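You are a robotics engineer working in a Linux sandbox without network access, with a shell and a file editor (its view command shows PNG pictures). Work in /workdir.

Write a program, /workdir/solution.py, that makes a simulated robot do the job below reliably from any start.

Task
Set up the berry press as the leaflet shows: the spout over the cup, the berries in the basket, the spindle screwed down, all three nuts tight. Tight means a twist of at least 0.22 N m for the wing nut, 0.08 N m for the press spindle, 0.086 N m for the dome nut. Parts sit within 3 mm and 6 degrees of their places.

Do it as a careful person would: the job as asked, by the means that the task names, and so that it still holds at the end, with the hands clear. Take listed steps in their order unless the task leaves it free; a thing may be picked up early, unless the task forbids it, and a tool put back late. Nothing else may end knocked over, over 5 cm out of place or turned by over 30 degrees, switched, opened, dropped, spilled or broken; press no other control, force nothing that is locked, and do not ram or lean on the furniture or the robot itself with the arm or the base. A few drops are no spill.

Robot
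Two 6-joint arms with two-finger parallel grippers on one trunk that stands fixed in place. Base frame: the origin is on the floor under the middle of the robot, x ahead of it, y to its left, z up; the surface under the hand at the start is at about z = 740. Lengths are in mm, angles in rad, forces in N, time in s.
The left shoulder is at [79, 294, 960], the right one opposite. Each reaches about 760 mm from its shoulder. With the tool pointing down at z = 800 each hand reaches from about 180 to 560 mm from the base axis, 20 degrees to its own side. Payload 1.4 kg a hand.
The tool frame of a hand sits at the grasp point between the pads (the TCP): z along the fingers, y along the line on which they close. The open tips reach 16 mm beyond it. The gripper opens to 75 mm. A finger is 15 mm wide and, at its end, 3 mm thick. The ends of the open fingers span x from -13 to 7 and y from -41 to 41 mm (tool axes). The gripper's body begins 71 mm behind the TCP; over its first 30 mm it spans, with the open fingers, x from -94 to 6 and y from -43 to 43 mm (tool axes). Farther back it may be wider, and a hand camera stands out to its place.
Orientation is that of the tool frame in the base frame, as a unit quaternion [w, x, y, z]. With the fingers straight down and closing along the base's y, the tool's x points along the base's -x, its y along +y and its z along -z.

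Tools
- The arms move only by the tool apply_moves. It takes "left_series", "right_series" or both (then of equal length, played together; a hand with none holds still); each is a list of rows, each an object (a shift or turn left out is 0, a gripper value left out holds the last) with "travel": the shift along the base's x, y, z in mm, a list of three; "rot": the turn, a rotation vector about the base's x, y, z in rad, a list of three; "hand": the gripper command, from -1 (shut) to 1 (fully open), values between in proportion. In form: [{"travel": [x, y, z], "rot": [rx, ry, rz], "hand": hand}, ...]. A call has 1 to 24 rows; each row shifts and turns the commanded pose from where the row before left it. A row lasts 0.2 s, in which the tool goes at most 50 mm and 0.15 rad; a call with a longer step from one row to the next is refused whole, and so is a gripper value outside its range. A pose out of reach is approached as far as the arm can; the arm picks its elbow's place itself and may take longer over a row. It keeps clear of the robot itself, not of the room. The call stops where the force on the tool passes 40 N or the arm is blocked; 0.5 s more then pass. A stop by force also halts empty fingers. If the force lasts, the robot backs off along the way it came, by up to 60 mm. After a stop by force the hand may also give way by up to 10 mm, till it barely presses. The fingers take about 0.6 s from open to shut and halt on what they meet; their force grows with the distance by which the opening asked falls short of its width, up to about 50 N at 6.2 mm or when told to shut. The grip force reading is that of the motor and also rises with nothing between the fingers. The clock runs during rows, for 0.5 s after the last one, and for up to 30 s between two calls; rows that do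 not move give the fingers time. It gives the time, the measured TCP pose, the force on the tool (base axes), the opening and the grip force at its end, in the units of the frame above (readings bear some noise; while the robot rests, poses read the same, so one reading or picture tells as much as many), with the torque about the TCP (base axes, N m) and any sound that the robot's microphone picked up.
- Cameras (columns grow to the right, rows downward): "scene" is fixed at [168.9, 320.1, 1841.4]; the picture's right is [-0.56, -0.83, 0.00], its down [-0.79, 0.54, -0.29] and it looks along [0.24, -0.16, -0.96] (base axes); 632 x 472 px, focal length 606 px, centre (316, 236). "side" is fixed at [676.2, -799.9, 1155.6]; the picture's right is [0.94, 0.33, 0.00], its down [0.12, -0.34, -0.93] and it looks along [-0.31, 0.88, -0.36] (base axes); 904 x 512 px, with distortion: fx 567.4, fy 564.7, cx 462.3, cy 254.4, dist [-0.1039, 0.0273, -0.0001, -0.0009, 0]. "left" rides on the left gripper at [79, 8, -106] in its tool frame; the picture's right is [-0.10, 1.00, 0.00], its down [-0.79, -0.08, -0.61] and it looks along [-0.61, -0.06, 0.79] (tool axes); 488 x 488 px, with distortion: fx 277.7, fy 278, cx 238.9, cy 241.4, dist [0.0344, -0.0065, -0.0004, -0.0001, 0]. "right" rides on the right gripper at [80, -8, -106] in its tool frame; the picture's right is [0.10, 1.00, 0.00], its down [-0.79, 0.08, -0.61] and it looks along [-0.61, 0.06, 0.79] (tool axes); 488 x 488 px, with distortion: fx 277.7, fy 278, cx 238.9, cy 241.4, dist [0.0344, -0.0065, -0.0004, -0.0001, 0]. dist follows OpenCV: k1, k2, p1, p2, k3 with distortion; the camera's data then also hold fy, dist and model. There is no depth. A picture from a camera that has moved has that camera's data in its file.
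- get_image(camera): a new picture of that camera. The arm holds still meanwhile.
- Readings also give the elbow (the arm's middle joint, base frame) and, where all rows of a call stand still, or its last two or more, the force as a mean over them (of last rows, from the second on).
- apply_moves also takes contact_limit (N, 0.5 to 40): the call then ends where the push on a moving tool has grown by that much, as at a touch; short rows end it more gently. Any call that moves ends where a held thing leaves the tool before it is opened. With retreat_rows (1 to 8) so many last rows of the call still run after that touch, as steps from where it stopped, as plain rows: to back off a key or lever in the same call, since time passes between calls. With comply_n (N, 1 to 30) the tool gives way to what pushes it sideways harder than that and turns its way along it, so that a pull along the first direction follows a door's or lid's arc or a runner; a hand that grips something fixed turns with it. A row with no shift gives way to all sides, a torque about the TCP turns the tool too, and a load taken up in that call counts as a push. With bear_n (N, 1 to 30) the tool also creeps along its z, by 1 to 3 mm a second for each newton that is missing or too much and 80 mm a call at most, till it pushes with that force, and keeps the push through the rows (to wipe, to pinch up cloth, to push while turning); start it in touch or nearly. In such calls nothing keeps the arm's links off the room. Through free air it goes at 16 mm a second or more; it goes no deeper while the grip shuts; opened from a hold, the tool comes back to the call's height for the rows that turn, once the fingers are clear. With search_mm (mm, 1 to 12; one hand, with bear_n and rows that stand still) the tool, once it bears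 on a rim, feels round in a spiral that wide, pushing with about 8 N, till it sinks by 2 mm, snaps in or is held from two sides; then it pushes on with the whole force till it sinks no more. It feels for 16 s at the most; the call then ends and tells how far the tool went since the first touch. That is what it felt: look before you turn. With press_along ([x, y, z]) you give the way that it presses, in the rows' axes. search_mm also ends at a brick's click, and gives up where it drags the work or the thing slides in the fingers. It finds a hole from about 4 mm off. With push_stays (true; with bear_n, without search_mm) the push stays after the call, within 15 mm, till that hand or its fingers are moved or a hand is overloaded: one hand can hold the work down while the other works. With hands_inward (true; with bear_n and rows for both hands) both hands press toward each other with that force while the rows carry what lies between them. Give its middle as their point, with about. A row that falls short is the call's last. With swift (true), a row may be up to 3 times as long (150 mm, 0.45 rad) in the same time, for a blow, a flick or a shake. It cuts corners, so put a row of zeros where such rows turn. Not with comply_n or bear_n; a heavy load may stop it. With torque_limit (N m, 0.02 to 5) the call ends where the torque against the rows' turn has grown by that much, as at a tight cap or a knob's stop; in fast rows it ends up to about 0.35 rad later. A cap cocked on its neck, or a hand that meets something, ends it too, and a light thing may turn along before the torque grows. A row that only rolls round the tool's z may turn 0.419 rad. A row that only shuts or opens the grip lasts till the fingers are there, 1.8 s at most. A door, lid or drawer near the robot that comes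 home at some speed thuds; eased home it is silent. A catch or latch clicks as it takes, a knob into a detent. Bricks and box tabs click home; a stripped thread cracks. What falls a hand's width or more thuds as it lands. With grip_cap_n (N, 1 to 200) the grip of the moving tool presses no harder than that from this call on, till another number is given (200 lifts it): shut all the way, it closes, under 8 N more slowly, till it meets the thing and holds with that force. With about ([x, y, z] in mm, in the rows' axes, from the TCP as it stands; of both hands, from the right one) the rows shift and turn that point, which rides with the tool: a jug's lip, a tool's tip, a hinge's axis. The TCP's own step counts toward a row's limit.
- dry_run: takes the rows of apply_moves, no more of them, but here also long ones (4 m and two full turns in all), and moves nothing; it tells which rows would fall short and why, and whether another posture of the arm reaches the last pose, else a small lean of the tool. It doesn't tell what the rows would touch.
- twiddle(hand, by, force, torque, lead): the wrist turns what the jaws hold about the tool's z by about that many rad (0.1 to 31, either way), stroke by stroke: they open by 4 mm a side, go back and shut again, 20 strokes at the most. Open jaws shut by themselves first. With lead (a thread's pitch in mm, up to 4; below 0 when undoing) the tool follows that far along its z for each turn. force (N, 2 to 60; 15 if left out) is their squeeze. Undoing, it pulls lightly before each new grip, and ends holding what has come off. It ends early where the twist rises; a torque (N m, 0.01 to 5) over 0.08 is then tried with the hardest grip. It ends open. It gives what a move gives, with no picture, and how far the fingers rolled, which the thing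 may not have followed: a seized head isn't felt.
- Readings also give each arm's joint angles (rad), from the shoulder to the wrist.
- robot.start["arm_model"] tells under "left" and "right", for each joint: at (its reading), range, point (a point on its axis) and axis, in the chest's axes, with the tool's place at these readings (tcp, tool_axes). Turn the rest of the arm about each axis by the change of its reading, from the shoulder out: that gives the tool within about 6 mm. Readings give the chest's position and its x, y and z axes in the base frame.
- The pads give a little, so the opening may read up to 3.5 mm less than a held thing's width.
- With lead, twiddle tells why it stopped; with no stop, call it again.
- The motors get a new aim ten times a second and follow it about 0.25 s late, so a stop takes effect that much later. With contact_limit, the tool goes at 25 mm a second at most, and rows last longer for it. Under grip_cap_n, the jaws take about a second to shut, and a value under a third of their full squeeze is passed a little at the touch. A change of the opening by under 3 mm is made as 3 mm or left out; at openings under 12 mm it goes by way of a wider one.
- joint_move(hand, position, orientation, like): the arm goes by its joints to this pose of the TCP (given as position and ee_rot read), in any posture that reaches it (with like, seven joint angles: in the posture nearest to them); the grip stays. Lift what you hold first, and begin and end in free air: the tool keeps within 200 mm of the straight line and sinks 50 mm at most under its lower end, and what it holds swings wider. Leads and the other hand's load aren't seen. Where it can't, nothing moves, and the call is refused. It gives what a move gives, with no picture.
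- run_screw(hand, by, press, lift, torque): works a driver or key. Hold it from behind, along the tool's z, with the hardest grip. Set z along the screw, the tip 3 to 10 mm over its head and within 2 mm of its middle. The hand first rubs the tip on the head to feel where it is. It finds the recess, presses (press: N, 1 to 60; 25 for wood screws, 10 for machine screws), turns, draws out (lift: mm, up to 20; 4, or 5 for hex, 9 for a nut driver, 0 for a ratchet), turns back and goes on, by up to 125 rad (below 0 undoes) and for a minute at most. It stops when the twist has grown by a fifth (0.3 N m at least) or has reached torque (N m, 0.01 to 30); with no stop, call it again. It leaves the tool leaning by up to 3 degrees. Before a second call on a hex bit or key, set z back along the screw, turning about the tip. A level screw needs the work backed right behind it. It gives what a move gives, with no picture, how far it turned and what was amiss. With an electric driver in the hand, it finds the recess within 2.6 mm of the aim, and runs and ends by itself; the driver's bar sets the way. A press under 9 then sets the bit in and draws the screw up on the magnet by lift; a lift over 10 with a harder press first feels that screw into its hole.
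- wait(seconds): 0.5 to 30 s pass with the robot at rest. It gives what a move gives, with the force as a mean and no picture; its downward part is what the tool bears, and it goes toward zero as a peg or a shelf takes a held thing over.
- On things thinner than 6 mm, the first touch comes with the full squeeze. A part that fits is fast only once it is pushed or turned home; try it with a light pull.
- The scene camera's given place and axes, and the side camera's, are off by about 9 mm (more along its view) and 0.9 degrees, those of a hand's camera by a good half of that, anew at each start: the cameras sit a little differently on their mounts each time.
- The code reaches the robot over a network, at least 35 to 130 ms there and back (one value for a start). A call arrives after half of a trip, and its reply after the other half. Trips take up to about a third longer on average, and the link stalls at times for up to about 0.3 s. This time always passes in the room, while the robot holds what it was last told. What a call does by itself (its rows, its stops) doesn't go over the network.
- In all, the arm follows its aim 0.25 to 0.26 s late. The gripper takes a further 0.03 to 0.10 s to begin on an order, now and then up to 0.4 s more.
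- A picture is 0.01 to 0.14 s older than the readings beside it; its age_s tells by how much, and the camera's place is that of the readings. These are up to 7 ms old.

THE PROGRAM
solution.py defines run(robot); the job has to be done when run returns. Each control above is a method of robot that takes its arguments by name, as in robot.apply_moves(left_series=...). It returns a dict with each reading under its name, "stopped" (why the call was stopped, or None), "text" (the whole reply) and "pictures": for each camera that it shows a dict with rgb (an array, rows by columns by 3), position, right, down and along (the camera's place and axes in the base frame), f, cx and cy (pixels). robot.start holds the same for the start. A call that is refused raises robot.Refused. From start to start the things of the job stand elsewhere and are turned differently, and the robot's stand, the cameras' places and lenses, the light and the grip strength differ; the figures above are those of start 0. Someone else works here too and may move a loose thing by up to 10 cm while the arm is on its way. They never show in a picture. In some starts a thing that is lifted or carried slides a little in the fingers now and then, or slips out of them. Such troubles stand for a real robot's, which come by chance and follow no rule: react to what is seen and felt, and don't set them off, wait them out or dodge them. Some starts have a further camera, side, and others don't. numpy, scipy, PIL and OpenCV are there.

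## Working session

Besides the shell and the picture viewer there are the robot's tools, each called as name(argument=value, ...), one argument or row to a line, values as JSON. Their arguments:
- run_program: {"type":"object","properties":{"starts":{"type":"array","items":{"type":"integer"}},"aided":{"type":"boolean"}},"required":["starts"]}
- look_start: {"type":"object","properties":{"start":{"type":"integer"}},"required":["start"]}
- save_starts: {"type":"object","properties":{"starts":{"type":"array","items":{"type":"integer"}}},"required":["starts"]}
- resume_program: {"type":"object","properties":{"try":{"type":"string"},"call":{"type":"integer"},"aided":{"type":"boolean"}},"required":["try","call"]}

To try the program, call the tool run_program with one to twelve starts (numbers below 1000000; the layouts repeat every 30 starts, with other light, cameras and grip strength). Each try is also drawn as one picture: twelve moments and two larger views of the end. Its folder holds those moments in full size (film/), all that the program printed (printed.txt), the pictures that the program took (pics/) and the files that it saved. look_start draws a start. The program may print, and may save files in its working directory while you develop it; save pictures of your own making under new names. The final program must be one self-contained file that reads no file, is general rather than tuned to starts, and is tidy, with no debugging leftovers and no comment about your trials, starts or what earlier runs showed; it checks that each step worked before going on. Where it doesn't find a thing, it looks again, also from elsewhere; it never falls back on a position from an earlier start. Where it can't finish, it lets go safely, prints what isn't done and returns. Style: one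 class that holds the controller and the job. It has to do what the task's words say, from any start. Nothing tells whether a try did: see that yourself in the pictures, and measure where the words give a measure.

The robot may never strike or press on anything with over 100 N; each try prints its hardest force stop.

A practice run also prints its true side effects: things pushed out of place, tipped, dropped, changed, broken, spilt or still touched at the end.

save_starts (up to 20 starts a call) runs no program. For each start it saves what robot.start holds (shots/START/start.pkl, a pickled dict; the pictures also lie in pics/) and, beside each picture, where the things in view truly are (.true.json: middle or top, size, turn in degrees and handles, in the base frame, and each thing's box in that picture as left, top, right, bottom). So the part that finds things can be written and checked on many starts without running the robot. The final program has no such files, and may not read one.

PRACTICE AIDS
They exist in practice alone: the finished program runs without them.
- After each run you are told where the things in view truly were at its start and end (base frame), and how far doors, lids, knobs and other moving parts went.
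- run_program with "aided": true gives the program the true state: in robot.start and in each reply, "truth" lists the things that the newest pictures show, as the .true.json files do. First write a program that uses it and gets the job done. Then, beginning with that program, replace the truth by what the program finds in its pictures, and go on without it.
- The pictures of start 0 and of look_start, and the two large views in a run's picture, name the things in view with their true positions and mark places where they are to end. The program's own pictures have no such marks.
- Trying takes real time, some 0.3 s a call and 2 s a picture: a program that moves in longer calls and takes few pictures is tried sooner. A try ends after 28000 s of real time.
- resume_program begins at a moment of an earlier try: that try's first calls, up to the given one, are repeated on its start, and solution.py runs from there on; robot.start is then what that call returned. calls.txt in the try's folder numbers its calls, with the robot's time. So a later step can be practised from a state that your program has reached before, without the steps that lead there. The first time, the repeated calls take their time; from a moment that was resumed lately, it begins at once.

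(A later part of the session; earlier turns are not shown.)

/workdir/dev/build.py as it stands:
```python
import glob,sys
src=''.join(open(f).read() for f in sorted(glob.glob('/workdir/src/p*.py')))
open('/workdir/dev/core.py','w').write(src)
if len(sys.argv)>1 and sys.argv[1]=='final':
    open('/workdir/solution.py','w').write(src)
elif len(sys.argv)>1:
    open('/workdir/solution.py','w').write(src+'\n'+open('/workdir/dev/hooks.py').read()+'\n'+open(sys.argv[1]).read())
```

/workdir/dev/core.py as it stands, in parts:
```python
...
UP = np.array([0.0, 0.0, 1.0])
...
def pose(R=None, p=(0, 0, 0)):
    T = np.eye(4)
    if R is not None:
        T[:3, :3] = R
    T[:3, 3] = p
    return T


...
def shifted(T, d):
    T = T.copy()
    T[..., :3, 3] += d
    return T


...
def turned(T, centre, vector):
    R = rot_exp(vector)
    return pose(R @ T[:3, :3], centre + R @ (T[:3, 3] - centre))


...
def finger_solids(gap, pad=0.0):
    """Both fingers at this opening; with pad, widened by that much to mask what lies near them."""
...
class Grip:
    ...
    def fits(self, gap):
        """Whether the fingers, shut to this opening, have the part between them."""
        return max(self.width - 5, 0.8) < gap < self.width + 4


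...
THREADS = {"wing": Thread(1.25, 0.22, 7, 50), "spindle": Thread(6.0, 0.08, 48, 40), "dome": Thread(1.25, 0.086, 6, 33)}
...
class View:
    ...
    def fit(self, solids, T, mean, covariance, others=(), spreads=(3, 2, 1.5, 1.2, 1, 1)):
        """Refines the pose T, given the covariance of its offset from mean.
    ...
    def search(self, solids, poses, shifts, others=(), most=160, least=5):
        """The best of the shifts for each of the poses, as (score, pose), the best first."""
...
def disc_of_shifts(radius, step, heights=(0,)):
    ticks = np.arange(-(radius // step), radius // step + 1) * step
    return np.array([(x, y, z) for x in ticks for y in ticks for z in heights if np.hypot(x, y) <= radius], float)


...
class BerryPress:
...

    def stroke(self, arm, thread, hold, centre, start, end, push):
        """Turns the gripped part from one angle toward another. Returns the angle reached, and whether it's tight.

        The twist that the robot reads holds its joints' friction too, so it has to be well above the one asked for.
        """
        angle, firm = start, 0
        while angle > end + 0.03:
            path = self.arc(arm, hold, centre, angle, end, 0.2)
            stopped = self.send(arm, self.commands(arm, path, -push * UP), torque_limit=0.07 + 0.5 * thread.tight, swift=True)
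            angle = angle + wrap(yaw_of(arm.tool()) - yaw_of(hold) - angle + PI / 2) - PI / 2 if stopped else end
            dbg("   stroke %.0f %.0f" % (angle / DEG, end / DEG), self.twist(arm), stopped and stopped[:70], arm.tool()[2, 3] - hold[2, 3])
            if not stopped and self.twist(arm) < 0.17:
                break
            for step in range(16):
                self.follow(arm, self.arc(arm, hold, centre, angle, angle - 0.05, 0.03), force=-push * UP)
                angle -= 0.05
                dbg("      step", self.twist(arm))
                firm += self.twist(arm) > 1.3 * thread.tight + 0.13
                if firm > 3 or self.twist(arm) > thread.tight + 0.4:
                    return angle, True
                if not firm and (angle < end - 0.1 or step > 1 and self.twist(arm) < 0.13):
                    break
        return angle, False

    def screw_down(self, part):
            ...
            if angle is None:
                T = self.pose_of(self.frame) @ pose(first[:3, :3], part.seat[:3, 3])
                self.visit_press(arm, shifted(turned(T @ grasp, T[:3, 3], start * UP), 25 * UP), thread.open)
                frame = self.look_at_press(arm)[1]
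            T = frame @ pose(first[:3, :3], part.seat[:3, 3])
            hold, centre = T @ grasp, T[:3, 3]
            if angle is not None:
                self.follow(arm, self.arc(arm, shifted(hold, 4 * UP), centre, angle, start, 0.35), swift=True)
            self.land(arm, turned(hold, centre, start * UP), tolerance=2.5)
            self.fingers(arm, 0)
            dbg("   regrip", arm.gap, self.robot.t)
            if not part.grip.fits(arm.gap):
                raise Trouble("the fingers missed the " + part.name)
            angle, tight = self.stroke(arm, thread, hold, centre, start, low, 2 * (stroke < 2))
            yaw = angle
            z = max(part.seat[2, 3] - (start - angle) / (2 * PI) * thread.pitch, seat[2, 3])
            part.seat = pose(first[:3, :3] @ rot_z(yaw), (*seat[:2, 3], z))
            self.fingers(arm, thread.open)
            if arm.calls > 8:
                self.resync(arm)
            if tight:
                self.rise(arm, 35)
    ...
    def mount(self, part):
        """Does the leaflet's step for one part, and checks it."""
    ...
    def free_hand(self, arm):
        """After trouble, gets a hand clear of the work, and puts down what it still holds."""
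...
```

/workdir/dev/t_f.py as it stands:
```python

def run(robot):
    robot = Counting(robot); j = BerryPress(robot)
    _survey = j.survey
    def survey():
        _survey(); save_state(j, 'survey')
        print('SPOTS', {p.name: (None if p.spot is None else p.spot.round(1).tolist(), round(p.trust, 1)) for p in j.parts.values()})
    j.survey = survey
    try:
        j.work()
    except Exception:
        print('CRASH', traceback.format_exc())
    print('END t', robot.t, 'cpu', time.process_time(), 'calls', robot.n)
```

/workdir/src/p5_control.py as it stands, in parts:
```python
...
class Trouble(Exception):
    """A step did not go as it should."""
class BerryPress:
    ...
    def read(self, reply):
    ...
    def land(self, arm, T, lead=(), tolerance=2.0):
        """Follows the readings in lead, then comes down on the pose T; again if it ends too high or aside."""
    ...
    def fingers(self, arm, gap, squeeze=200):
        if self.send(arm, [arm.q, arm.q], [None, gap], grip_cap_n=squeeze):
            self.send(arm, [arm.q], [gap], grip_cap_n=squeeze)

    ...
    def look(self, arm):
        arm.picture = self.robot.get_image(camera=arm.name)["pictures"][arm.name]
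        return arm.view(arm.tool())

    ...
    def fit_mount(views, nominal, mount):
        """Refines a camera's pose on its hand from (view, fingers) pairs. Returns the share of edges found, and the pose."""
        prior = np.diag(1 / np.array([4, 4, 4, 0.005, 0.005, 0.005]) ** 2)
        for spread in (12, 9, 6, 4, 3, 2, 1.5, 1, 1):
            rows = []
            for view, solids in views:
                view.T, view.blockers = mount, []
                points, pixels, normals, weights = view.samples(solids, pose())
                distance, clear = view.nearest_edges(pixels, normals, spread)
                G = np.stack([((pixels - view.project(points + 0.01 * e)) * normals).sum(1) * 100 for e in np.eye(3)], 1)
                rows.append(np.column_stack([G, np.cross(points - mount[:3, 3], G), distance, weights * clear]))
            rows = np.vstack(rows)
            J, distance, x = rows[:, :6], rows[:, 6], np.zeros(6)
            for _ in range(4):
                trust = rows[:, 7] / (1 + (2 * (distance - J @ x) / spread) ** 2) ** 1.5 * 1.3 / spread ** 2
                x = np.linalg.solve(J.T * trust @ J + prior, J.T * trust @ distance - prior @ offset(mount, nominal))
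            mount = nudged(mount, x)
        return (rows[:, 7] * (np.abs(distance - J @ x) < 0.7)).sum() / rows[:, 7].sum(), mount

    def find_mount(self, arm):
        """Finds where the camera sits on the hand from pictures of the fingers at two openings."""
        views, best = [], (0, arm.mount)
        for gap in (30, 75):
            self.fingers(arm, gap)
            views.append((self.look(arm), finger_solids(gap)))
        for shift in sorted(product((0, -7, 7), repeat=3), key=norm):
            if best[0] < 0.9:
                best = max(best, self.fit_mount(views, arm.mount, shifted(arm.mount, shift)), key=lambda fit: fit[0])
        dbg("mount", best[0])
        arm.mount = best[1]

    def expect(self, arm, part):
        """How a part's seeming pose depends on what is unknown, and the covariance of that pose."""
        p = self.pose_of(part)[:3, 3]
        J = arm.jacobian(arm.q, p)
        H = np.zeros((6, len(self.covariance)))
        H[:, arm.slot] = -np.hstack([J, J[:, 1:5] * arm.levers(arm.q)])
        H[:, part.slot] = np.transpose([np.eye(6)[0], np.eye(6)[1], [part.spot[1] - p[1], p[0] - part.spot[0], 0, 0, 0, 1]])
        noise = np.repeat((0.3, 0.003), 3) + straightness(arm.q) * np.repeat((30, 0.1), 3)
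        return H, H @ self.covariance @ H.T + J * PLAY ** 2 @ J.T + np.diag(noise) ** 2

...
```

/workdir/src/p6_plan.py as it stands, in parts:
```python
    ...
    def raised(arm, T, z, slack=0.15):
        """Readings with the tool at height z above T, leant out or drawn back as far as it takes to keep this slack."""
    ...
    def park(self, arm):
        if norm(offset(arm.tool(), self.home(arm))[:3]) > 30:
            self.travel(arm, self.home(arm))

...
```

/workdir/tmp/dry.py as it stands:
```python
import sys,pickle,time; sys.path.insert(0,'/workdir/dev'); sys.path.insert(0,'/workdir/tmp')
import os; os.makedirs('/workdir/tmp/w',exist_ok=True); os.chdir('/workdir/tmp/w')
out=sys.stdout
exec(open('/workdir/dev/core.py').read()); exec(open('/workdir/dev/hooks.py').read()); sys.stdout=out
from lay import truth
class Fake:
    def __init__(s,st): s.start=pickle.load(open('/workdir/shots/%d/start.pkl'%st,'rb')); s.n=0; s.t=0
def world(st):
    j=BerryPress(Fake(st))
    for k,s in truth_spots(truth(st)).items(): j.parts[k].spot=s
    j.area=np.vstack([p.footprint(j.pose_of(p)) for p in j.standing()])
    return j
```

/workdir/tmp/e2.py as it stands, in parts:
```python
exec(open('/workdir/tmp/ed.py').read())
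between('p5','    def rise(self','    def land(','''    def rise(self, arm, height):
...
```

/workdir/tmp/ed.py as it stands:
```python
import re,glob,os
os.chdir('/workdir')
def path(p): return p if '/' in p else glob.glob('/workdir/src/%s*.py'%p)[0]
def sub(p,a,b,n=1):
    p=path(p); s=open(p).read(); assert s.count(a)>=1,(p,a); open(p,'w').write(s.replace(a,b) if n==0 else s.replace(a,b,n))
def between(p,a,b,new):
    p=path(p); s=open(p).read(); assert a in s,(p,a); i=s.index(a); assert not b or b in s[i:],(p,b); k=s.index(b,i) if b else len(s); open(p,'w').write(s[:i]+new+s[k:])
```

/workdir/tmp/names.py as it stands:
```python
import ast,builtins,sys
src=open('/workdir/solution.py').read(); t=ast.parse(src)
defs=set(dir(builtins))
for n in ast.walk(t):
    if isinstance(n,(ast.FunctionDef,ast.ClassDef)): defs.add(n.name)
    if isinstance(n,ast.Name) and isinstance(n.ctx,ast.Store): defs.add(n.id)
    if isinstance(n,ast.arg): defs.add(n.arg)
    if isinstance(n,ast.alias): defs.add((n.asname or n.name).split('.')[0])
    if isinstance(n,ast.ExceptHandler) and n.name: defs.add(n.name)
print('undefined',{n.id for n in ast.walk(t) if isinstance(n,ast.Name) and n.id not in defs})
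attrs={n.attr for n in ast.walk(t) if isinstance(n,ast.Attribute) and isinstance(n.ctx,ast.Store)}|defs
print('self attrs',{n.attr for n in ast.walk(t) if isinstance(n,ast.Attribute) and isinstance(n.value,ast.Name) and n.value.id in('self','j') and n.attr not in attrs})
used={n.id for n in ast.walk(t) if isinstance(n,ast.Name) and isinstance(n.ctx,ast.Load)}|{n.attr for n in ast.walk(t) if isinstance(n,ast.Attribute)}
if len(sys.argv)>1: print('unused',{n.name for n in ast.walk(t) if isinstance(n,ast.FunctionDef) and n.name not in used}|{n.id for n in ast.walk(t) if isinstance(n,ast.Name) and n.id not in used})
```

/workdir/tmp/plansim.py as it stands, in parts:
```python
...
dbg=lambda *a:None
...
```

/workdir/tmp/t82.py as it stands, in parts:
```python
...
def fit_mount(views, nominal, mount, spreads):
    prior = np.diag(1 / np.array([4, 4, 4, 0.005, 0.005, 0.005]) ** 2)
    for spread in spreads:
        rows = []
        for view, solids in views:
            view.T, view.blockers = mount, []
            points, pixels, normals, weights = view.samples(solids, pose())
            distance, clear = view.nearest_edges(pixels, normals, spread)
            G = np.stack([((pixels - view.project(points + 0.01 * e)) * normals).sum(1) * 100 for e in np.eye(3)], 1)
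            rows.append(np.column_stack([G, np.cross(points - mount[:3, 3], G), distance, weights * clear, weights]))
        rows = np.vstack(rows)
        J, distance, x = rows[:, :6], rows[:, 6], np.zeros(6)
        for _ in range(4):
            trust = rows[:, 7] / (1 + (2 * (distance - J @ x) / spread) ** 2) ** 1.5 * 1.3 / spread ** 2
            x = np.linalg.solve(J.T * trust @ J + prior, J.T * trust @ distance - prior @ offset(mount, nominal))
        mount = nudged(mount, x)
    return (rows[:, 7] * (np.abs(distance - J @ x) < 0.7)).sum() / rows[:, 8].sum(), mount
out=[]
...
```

```bash
cd /workdir && cat > tmp/e3.py <<'EOF'
exec(open('/workdir/tmp/ed.py').read())
sub('p5','for spread in (12, 9, 6, 4, 3, 2, 1.5, 1, 1):','for spread in (4, 3, 2, 1.5, 1, 1):')
sub('p5','view.T, view.blockers = mount, []\n                points','view.T = mount\n                points')
sub('p5','distance, weights * clear]))','distance, weights * clear, weights]))')
sub('p5','.sum() / rows[:, 7].sum(), mount','.sum() / rows[:, 8].sum(), mount')
between('p5','        views, best = [], (0, arm.mount)','    def expect(','''        views, starts = [], []
        for gap in (30, 75):
            self.fingers(arm, gap)
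            view, solids = self.look(arm), finger_solids(gap)
            view.T, view.blockers = arm.mount, []
            views.append((view, solids))
            for depth in (-12, -6, 0, 6, 12):
                starts.append(view.search(solids, [pose()], disc_of_shifts(16, 0.5, [depth]) @ arm.mount[:3, :3].T)[0][1])
        arm.mount = max((self.fit_mount(views, arm.mount, inv(T) @ arm.mount) for T in starts), key=lambda fit: fit[0])[1]

''')
EOF
python3 tmp/e3.py; grep -n "regrip\|missed" runs/050_start114/out.txt | head -40; cat src/pa_survey.py
```

```text
163:Trouble: the fingers missed the pan
344:Trouble: the fingers missed the plate
375:Trouble: the fingers missed the plate
550:   regrip 17.0 761.4
553:   regrip 17.0 771.6
556:   regrip 16.6 782.8
560:   regrip 16.6 794.9
563:   regrip 17.0 806.1
566:   regrip 17.0 816.7
574:   regrip 16.6 832.8
582:   regrip 16.6 850.0
585:   regrip 16.6 862.5
588:   regrip 16.3 873.8
591:   regrip 15.7 885.7
594:   regrip 15.7 898.1
602:   regrip 3.2 915.2
603:Trouble: the fingers missed the wing 1
612:   regrip 16.6 932.2
722:   regrip 16.0 1101.4
726:   regrip 16.0 1111.5
729:   regrip 16.0 1123.0
732:   regrip 16.0 1134.8
735:   regrip 15.7 1146.5
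738:   regrip 15.7 1158.1
741:   regrip 15.7 1171.7
744:   regrip 15.7 1183.8
751:   regrip 15.7 1198.0
760:   regrip 16.0 1215.0
763:   regrip 15.7 1225.5
766:   regrip 15.7 1236.5
769:   regrip 25.0 1246.5
770:Trouble: the fingers missed the wing 2
779:   regrip 15.7 1262.3
824:   regrip 24.3 1322.2
827:   regrip 24.6 1335.0
830:   regrip 24.6 1347.7
833:   regrip 24.6 1359.7
836:   regrip 24.3 1373.2
839:   regrip 24.6 1386.3
842:   regrip 24.6 1399.2

    # ------------------------------------------------------------ finding things

    def finds(self, view, parts, others):
        """What a picture shows of these parts, no two in one place: (odds, weight of the evidence, kind, pose)."""
        grid = grid_of(self.table, *TABLE_HALF + 10, 3)
        contrast, matches = contrasts(view.tints(grid)), []
        for kind in {part.kind: None for part in parts}:
            alike = [part for part in parts if part.kind == kind]
            part = min(alike, key=lambda part: part.trust)
            points = [np.append(each.spot[:2], TABLE) for each in alike
                      if each.spot is not None and view.shown(each, self.pose_of(each), others) > 0.3]
            reaches = [0.4 * part.radius + 28] * len(points)
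            for point in view.blobs(part, grid, contrast, others) if part.trust < SURE else ():
                if all(norm((point - each)[:2]) > 0.3 * part.radius + 15 for each in points):
                    points.append(point)
                    reaches.append(0.6 * part.radius + (30 if kind == "basket" else 8))
            missing = len(alike)
            for point, reach in zip(points, reaches):
                found = view.match(part, point, reach, others) if missing else []
                matches += [(odds, part, T) for odds, T in found if odds > -4]
                missing -= any(odds > 6 for odds, _ in found)
        matches.sort(key=lambda match: -match[0])
        outlines = [cv2.convexHull(view.project(apply(T, part.cloud)).astype(np.float32)) for _, part, T in matches]
        free, finds = np.ones(len(matches), bool), []
        for i, (odds, part, T) in enumerate(matches):
            if not free[i] or odds < -1.5:
                continue
            lead = odds + 2
            for k, (rival, other, place) in enumerate(matches):
                shared = cv2.intersectConvexConvex(outlines[i], outlines[k])[0]
                if free[k] and shared > 0.4 * min(cv2.contourArea(outlines[i]), cv2.contourArea(outlines[k])):
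                    free[k] = False
                    if other is not part or abs(wrap(offset(place, T)[5], 2 * PI / part.yaws)) > 0.3:
                        lead = min(lead, 2 * (odds - rival))
            sharp = min(1, max(1.3, part.radius / 40) / view.grain(T[:3, 3])) * view.shown(part, T, others)
            finds.append((odds, min(lead, 5) * sharp ** 2 + 0.02 * (odds + 2), part.kind, T))
        return finds

    def scan(self, view, arm=None, parts=None):
        """Notes what a picture shows of the things on the table."""
        loads = [each.load for each in self.arms if each.load]
        loose = [part for part in parts or self.parts.values() if part.seat is None and part not in loads]
        others = [(part.solids, self.pose_of(part)) for part in self.standing(loose) + loads]
        for kinds in ROUNDS:
            group, eye = [part for part in loose if part.kind in kinds], inv(view.T)
            screens = {part: self.pose_of(part) for part in group if part.top > 100 and part.spot is not None}
            for odds, weight, kind, T in self.finds(view, group, others) if group else ():
                T = view.T @ eye @ T
                alike = [part for part in group if part.kind == kind]
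                same = [part for part in alike if part.spot is not None and norm(
                    (part.spot_at(T) - part.spot) * (1, 1, 100)) < 20 + 0.1 * part.radius + 10 * view.grain(T[:3, 3])]
                part = max(same, key=lambda part: part.trust) if same else min(alike, key=lambda part: part.trust, default=None)
                dbg("   find", kind, "%.1f" % weight, part and part.name, "same" * len(same), T[:2, 3])
                if part is None or not same and weight < part.trust:
                    continue
                group = [each for each in group if each is not part]
                if not same or part.trust < min(weight, 1):
                    part.spot, part.trust = part.spot_at(T), part.trust * bool(same)
                    self.unsettle(part, 25, 0.15)
                part.trust += weight if arm else min(weight, 1.5)
                if odds > 2 or part.top > 100:
                    screens[part] = T
                if arm and weight > 0.5 and part.name != "leaflet":
                    before = inv(view.T)
                    self.sight(arm, view, part, flat(*part.spot_at(T), (T @ inv(part.rest))[2, 3]) @ part.rest)
                    screens = {each: view.T @ before @ place for each, place in screens.items()}
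            others += [(part.solids, T) for part, T in screens.items()]

    @staticmethod
    def prospects(cameras, points):
        """How likely each of these hand cameras is to make out a thing at each of the points."""
        rays = points - cameras[:, None, :3, 3]
        x, y, z = np.moveaxis(rays @ cameras[:, :3, :3], -1, 0)
        beside_fingers = (np.abs(x) < 0.72 * z) & (y < -0.12 * z) | (np.abs(x) < 0.15 * z) & (y < 0.35 * z)
        distance = norm(rays, axis=2)
        near = np.minimum(np.minimum(distance / 220, 320 / distance), 0.92) ** 1.5
        return (beside_fingers & (y > -0.72 * z)) * near * np.sqrt(np.abs(rays[..., 2]) / distance)

    def go_look(self, points, chances, eyes, arms=None):
        """Takes a hand to where it is likeliest to see a thing that has these chances to be at the points.

        It keeps away from the earlier places of the camera in eyes, and adds the new one.
        Returns the arm, and how well it sees each point.
        """
        tall = [part for part in self.standing() if part.top > 100]
        lowest = TABLE + (90 if len(tall) == 2 else 240)
        likely = np.argsort(-chances)[:300] if np.sort(chances)[-300:].sum() > 0.8 * chances.sum() else slice(0, None, 4)
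        options = []
        for arm in arms or self.arms:
            tools = arm.views[arm.views[:, 2, 3] > lowest]
            cameras = tools @ arm.mount
            fresh = np.prod([1 - 0.9 * np.exp(-(norm(cameras[:, :3, 3] - eye, axis=1) / 120) ** 2) for eye in eyes], 0)
            fresh = fresh * (1 - norm(tools[:, :3, 3] - arm.tool()[:3, 3], axis=1) / 3000) * np.exp(-arm.wariness(tools))
            options += zip(self.prospects(cameras, points[likely]) @ chances[likely] * fresh, fresh, [arm] * len(tools), tools)
        best = (0,)
        for hope, fresh, arm, T in sorted(options, key=lambda option: -option[0]):
            if hope < 1.15 * best[0] or hope == 0:
                break
            if self.room(arm, [arm.solve(T)], 75).min() < 35:
                continue
            eye = apply(T, arm.mount[:3, 3])
            shown = self.prospects((T @ arm.mount)[None], points)[0] * ~ROBOT.hides(points, eye)
            for part in tall:
                back = inv(self.pose_of(part))
                local = apply(back, points)
                shown *= ~hidden(part.solids, local, apply(back, eye)) | (norm(local, axis=1).max() < part.size)
            best = max(best, (shown[likely] @ chances[likely] * fresh, arm, T, shown, eye), key=lambda option: option[0])
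        if len(best) == 1:
            raise Trouble("no hand can look there")
        _, arm, T, shown, eye = best
        eyes.append(eye)
        self.make_way(arm)
        arm.tried.append(T)
        self.travel(arm, T, None if arm.load else 75)
        arm.tried.pop()
        return arm, shown

    def locate(self, parts, looks):
        """Looks from place after place till these parts are surely found."""
        points = grid_of(shifted(self.table, 12 * UP), *TABLE_HALF - 15, 20).reshape(-1, 3)
        unseen, eyes = 1.0 * (self.clearance(np.c_[points, 0 * points[:, 0]], self.parts.values()) > 0), []
        for _ in range(looks):
            chances = 0
            for part in parts:
                if part.trust < (1 if part.name == "leaflet" else SURE):
                    chances += unseen / len(points) * (1 if part.spot is None else 0.2)
                    if part.spot is not None:
                        variance = self.covariance[part.slot, part.slot][0, 0] + 400 + 0.2 * part.radius ** 2
                        bell = np.exp(-0.5 * ((points[:, :2] - part.spot[:2]) ** 2).sum(1) / variance)
                        chances += np.sqrt(unseen) * bell / (bell.sum() + 1e-9)
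            if not np.any(chances):
                return
            arm, shown = self.go_look(points, chances, eyes)
            dbg("LOOK", arm.name, eyes[-1], self.robot.t, {p.name: round(p.trust, 1) for p in parts if p.trust < SURE})
            self.scan(self.look(arm), arm)
            unseen *= 1 - shown

    def overview(self):
        """Parks both hands, and scans the scene camera's picture."""
        for arm in sorted(self.arms, key=lambda arm: -arm.side * arm.tool()[1, 3]):
            self.park(arm)
        self.scan(View(self.robot.get_image(camera="scene")["pictures"]["scene"]))

    def survey(self):
        """Finds everything on the table, and calibrates the hands' cameras and the arms on the way."""
        frame = self.frame
        self.scan(View(self.robot.start["pictures"]["scene"]), parts=[frame, self.parts["leaflet"]])
        self.overview()
        for arm in self.arms:
            self.find_mount(arm)
        if frame.trust < 1:
            self.locate([frame], 20)
        if frame.trust < 1:
            raise Trouble("the frame is not found")
        before = frame.spot.copy()
        marks = [(x, 0, z) for x in (-POST_X, POST_X) for z in (20, 160)] + [(0, RING_Y, 15), (0, 0, PLATTER)]
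        for arm in self.arms:
            eyes = []
            for _ in range(3):
                self.go_look(apply(self.pose_of(frame), marks), np.ones(len(marks)), eyes, [arm])
                self.scan(self.look(arm), arm, [frame])
            dbg("CAL", arm.errors / DEG, frame.spot)
        error = (frame.spot - before) * (1, 1, 0)
        self.table = shifted(self.table, error)
        for part in self.standing([frame]):
            part.spot += error
        self.locate(list(self.parts.values()), 24)
        corners = apply(self.table, [(*corner, 0) for corner in (TABLE_HALF - 35) * list(product((-1, 1), repeat=2))])
        self.area = np.vstack([corners[:, :2], *[part.footprint(self.pose_of(part)) for part in self.standing() if part.trust > SURE]])

    def lose(self, part):
        """Notes that a part has left a hand or its seat, and may be anywhere near."""
        T = self.pose_of(part)
        dbg("LOST", part.name, T[:3, 3])
        for arm in self.arms:
            arm.load = None if arm.load is part else arm.load
        part.spot, part.seat, part.trust, part.caught = np.append(T[:2, 3], yaw_of(T)), None, 0, False

    def find_again(self, parts):
        """Looks for parts that aren't where they were thought to be."""
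        for part in parts:
            part.trust = 0
            self.unsettle(part, 60, 1)
        self.overview()
        self.locate(parts, 14)
```

```bash
cd /workdir && cat > tmp/e4.py <<'EOF'
exec(open('/workdir/tmp/ed.py').read())
sub('p8','''    def stroke(self''','''    def regrip(self, arm, part, tool):
        """Grips a part on its thread with the tool at this pose, or above or below it where the opening shows a miss.

        Returns how much higher the grip is.
        """
        height = 0
        for _ in range(4):
            self.land(arm, shifted(tool, height * UP), tolerance=2.5)
            self.fingers(arm, 0)
            dbg("   regrip", arm.gap, height, self.robot.t)
            if part.grip.fits(arm.gap):
                return height
            height += 2.5 * np.sign(arm.gap - part.grip.width)
            self.fingers(arm, THREADS[part.kind].open)
        raise Trouble("the fingers missed the " + part.name)

    def stroke(self''')
between('p8','            self.land(arm, turned(hold, centre, start * UP), tolerance=2.5)','            angle, tight = self.stroke(','''            error = self.regrip(arm, part, turned(hold, centre, start * UP)) * UP
            frame, hold = shifted(frame, error), shifted(hold, error)
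''')
sub('pb','''        for arm in self.arms:
            if arm.load:
                self.free_hand(arm)
        for arm in self.arms:
            self.park(arm)''','''        for arm in self.arms:
            self.free_hand(arm)
        for arm in self.arms:
            self.park(arm)''')
EOF
python3 tmp/e4.py; python3 dev/build.py; cat dev/log.py; (python3 tmp/plansim.py "range(0,15)" > tmp/ps0.txt 2>&1 &) ; timeout 560 python3 tmp/plansim.py "range(15,30)" > tmp/ps1.txt 2>&1; sleep 5; cat tmp/ps0.txt tmp/ps1.txt
```

```text
# log.py RUNNO: key lines of each start
import sys,glob,re
for run in sorted(glob.glob('/workdir/runs/%s*'%sys.argv[1])):
    print('==',run.split('/')[-1]); n=0; last=''; L=open(run+'/out.txt').read().split('\n'); done=[]
    for i,l in enumerate(L):
        if l.startswith('CHECKPOINT'): last=l.split(' call')[0][11:].replace('_done',''); continue
        if re.match(r'Trouble|CRASH|Not done|The |END|LOST|ASIDE|   SLID|   fell|\w*Error|  File.*solution',l) or ('!!' in l and 'torque grew' not in l):
            print('  [%s] %d: %s'%(last,i+1,re.sub(r'; the commanded.*|stopped in row \d+ |apply_moves stopped: ','',l.strip())[:170]))
0 18s cup:l15 @15 pan:l-0 @-0 disc:l15 @15 basket:l15 @15 berries:l15 @15 plate:l15 @15 PULL140 yoke:r15 > yoke:l15 @15 wing 1:l15 @15 Sl220 wing 2:r48 @48 Sl210 spindle:r15 > spindle:r-25 @57 Sl220 handle:l15 @15 dome:r52 @52 Sl210
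1 19s cup:l15 @15 pan:l-0 @-0 disc:l15 @15 basket:l15 @15 berries:l15 @15 plate:l15 @15 PULL120 PULL40 yoke:l35 @35 wing 1:l57L > wing 1:l15 @15 Sl220 wing 2:l15 @15 Sl220 spindle:l42 > spindle:l-36 @46 Sl220 handle:l25 @25 dome:l48 @48 Sl220
2 16s cup:l-0 @-0 pan:l15 @15 disc:l42 @42 basket:l15 @15 berries:l15 @15 plate:r25 @25 yoke:r35 @35 wing 1:l15 @15 Sl230 wing 2:l15 @15 Sl210 spindle:r0 > spindle:r-25 @57 Sl210 handle:r35 @35 dome:l25 @25 Sl230
3 19s cup:l15 @15 pan:l15 @15 disc:l15 @15 basket:l15 @15 berries:l15 @15 plate:r15 @15 PULL40 yoke:r25 @25 wing 1:r25 @25 Sl220 wing 2:l35 @35 Sl230 spindle:r48L > spindle:r-25 @57 Sl220 handle:l42 @42 dome:r25 @25 Sl210
4 21s cup:l15 @15 pan:l35 @35 disc:l25 @25 basket:l25 @25 berries:l25 @25 plate:l25 @25 PULL140 PULL140 yoke:r48L > yoke:l15 @15 wing 1:l15 @15 Sl220 wing 2:l15 @15 Sl230 spindle:l52 @-30 Sl220 handle:r15 > handle:l15 @15 dome:l25 @25 Sl210
5 21s cup:l-0 @-0 pan:l15 @15 PULL80 disc:l-0 @-0 basket:l15 @15 berries:l15 @15 plate:l48 @48 PULL60 yoke:r42 @42 wing 1:r48 @48 Sl220 wing 2:r15 > wing 2:l15 @15 Sl230 spindle:l-25 (tight 6) @57 Sl210 handle:l15 @15 dome:r42 @42 Sl200
6 20s cup:l35 @35 pan:l25 @25 disc:l35 @35 basket:l25 @25 berries:l25 @25 plate:l25 @25 PULL140 PULL100 yoke:r25L > yoke:l15 @15 wing 1:r42 @42 Sl220 wing 2:l35 @35 Sl220 spindle:l15 > spindle:r-25 @57 Sl220 handle:r52 @52 dome:l15 @15 Sl220
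7 19s cup:l15 @15 pan:l15 @15 disc:l15 @15 basket:l15 @15 berries:l15 @15 plate:l15 @15 PULL120 yoke:r42 @42 wing 1:r15 > wing 1:l15 @15 Sl230 wing 2:l52 @52 Sl230 spindle:r59L > spindle:r-25 @57 Sl200 handle:r48 @48 dome:l48 @48 Sl200
8 18s cup:l25 @25 pan:l15 @15 disc:l15 @15 basket:l35 @35 berries:l15 @15 plate:r25 @25 PULL140 yoke:r52 @52 wing 1:r25 @25 Sl220 wing 2:r52 @52 Sl220 spindle:l53L > spindle:l-36 @46 Sl230 handle:r42 @42 dome:l42 @42 Sl170
9 21s cup:l15 @15 pan:l-0 @-0 disc:l15 @15 basket:l15 @15 berries:l15 @15 plate:r57L > plate:l15 @15 PULL140 PULL40 yoke:r25 > yoke:l15 @15 wing 1:l15 @15 Sl220 wing 2:r35 @35 Sl220 spindle:l48 (tight 10) @-34 Sl220 handle:r42 @42 dome:l25 @25 Sl220
10 40s yoke:r15 > handle:r25 > PULL140 PULL140 cup:l-0 > cup:r15 @15 pan:l15 > pan:r25 @25 disc:r25 @25 basket:l15 > basket:r15 @15 berries:l-0 > berries:r15 @15 plate:r15 @15 yoke:r15 @15 wing 1:r15 @15 Sr220 wing 2:r15 @15 Sr230 spindle:l15 > spindle:r-36 @46 Sr210 handle:r25 @25 dome:r15 @15 Sr220
11 21s cup:l15 @15 pan:l-25 @-25 disc:r25 @25 basket:l35 @35 berries:l42 @42 plate:r35 @35 PULL140 PULL140 PULL40 yoke:r48L > yoke:l25 @25 wing 1:l15 @15 Sl220 wing 2:r42 @42 Sl220 spindle:l-36 @46 Sl220 handle:l48 @48 dome:r48 @48 Sl220
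12 21s cup:l15 @15 pan:l35 @35 disc:l35 @35 basket:l35 @35 berries:l35 @35 plate:r48 @48 PULL140 PULL140 PULL140 yoke:r52 > yoke:l15 @15 wing 1:l15 @15 Sl220 wing 2:r15 > wing 2:l15 @15 Sl230 spindle:l15 > spindle:l-36 @46 Sl220 handle:l35 @35 dome:r15 > dome:l15 @15 Sl220
13 17s cup:l35 @35 pan:l15 @15 disc:l15 @15 basket:l25 @25 berries:l25 @25 plate:r35 @35 PULL140 PULL60 yoke:r52 @52 wing 1:r35 @35 Sl230 wing 2:l15 @15 Sl230 spindle:r-25 @57 Sl210 handle:r52 @52 dome:l25 @25 Sl230
14 17s cup:l15 @15 pan:l35 @35 disc:l25 @25 basket:l42 @42 berries:l25 @25 plate:l25 @25 PULL140 PULL120 yoke:r52 > yoke:l15 @15 wing 1:l52 @52 Sl220 wing 2:l25 @25 Sl220 spindle:r15 > spindle:l-36 @46 Sl220 handle:r42 > handle:l15 @15 dome:l35 @35 Sl220
15 17s cup:l15 @15 pan:l15 @15 disc:l25 @25 basket:l15 @15 berries:l25 @25 plate:r15 @15 PULL100 yoke:r59L > yoke:l15 @15 wing 1:l42 @42 Sl220 wing 2:l15 @15 Sl220 spindle:r-25 @57 Sl220 handle:r35 @35 dome:r35 @35 Sl220
16 16s cup:l15 @15 pan:l15 @15 disc:l15 @15 basket:l25 @25 berries:l25 @25 plate:r25 @25 PULL140 PULL60 yoke:r35 > yoke:l15 @15 wing 1:r35 @35 Sl230 wing 2:l15 @15 Sl220 spindle:r-36 @46 Sl220 handle:r35 @35 dome:r35 @35 Sl220
17 17s cup:l35 @35 pan:r25 @25 disc:l15 @15 basket:l25 @25 berries:l25 @25 plate:r25 @25 PULL140 PULL80 yoke:r52 > yoke:l15 @15 wing 1:r48 @48 Sl220 wing 2:r35 @35 Sl220 spindle:r-36 @46 Sl220 handle:r35 @35 dome:r35 @35 Sl220
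18 23s cup:l15 @15 pan:l15 @15 disc:l15 @15 basket:l15 @15 berries:l15 @15 plate:l15 @15 PULL140 PULL60 PULL120 yoke:r25 > yoke:l15 @15 wing 1:l25 @25 Sl220 wing 2:r15 > wing 2:l15 @15 Sl230 spindle:l40L > spindle:l-36 @46 Sl220 handle:r15 > handle:l15 @15 dome:l52 @52 Sl220
19 12s cup:l25 @25 pan:l-0 @-0 disc:l15 @15 basket:l15 @15 berries:l15 @15 plate:l25 @25 yoke:r48 @48 wing 1:r25 @25 Sl220 wing 2:l15 @15 Sl230 spindle:r-36 @46 Sl220 handle:r35 @35 dome:r35 @35 Sl210
20 21s cup:l15 @15 pan:l25 @25 disc:l15 @15 basket:l15 @15 berries:l25 @25 plate:r25 @25 PULL140 PULL80 yoke:r48L > yoke:l15 @15 wing 1:l-12 @-12 Sl220 wing 2:l15 @15 Sl220 spindle:l48 > spindle:r-25 @57 Sl220 handle:r52 @52 dome:r52 @52 Sl210
21 23s cup:l15 @15 pan:l35 @35 disc:l15 @15 basket:l15 @15 berries:l25 @25 plate:l35 @35 PULL140 yoke:l15 @15 wing 1:r48L > wing 1:l15 @15 Sl220 wing 2:r15 > wing 2:l15 @15 Sl220 spindle:l40L > spindle:l-36 @46 Sl220 handle:r25 > handle:l15 @15 dome:l52 @52 Sl220
22 21s cup:r25 @25 pan:r42 @42 dome:r15 > PULL140 PULL140 PULL80 disc:r35 @35 basket:l42 @42 berries:l48 @48 plate:r15 @15 yoke:r52 @52 wing 1:r15 @15 Sr210 wing 2:r-0 @-0 Sr220 spindle:r-25 @57 Sr220 handle:r15 @15 dome:r15 @15 Sr210
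23 20s cup:l15 @15 pan:l25 @25 disc:l15 @15 basket:l15 @15 berries:l15 @15 plate:l15 @15 PULL140 PULL60 yoke:r25 > yoke:l15 @15 wing 1:r42 @42 Sl230 wing 2:r52 @52 Sl220 spindle:r48L > spindle:r-25 @57 Sl220 handle:r52 @52 dome:l15 @15 Sl220
24 23s cup:l15 @15 pan:l25 @25 disc:l25 @25 basket:l42 @42 berries:l35 @35 plate:l25 @25 PULL100 PULL140 PULL60 yoke:r40L > yoke:l15 @15 wing 1:l15 @15 Sl230 wing 2:r15 > wing 2:l15 @15 Sl220 spindle:r15 > spindle:l-25 @57 Sl210 handle:l35 @35 dome:r15 > dome:l15 @15 Sl230
25 23s cup:l35 @35 pan:l15 @15 disc:l25 @25 basket:l25 @25 berries:l35 @35 plate:l35 @35 PULL140 PULL140 yoke:l52 @52 wing 1:l15 @15 Sl210 wing 2:l15 @15 Sl230 spindle:r40L > spindle:l-25 @57 Sl220 handle:l15 @15 dome:l15 @15 Sl230
26 18s cup:l25 @25 pan:l25 @25 disc:l15 @15 basket:l15 @15 berries:l15 @15 plate:l15 @15 PULL140 yoke:l15 @15 wing 1:l15 @15 Sl210 wing 2:r15 > wing 2:l15 @15 Sl230 spindle:r42 > spindle:l-25 @57 Sl210 handle:r25 > handle:l15 @15 dome:l15 @15 Sl230
27 26s cup:l15 @15 pan:l-0 @-0 disc:l15 @15 basket:l15 @15 berries:l15 @15 plate:r25 @25 PULL60 yoke:r42 @42 wing 1:r48L (tight 5) > wing 1:l15 @15 Sl220 wing 2:l-0 @-0 Sl230 spindle:r0 > spindle:r-36 @46 Sl220 handle:l25 @25 dome:r35 @35 Sl210
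28 15s cup:l-0 @-0 pan:l15 @15 disc:l15 @15 basket:l15 @15 berries:l15 @15 plate:r25 @25 PULL80 yoke:r25 @25 wing 1:r42 @42 Sl230 wing 2:r15 @15 Sr230 spindle:r15 > spindle:r-36 @46 Sl150 handle:r25 @25 dome:r25 @25 Sl150
29 26s cup:l25 @25 pan:l15 > pan:l42 @42 disc:l42 @42 basket:l42 @42 berries:l48 @48 plate:r42 @42 PULL140 PULL140 PULL120 yoke:r40L > yoke:l25 @25 wing 1:l15 @15 Sl220 wing 2:r35 @35 Sl220 spindle:l57L > spindle:l-25 @57 Sl230 handle:r48 @48 dome:r48 @48 Sl190
```

```bash
cd /workdir && python3 dev/build.py dev/t_f.py && python3 tmp/names.py && rm -rf tmp/src_ctx14a && cp -r src tmp/src_ctx14a
df -h /workdir | tail -1
```

```text
undefined set()
self attrs set()
/dev/vda        252G  5.9G   76G   8% /
```

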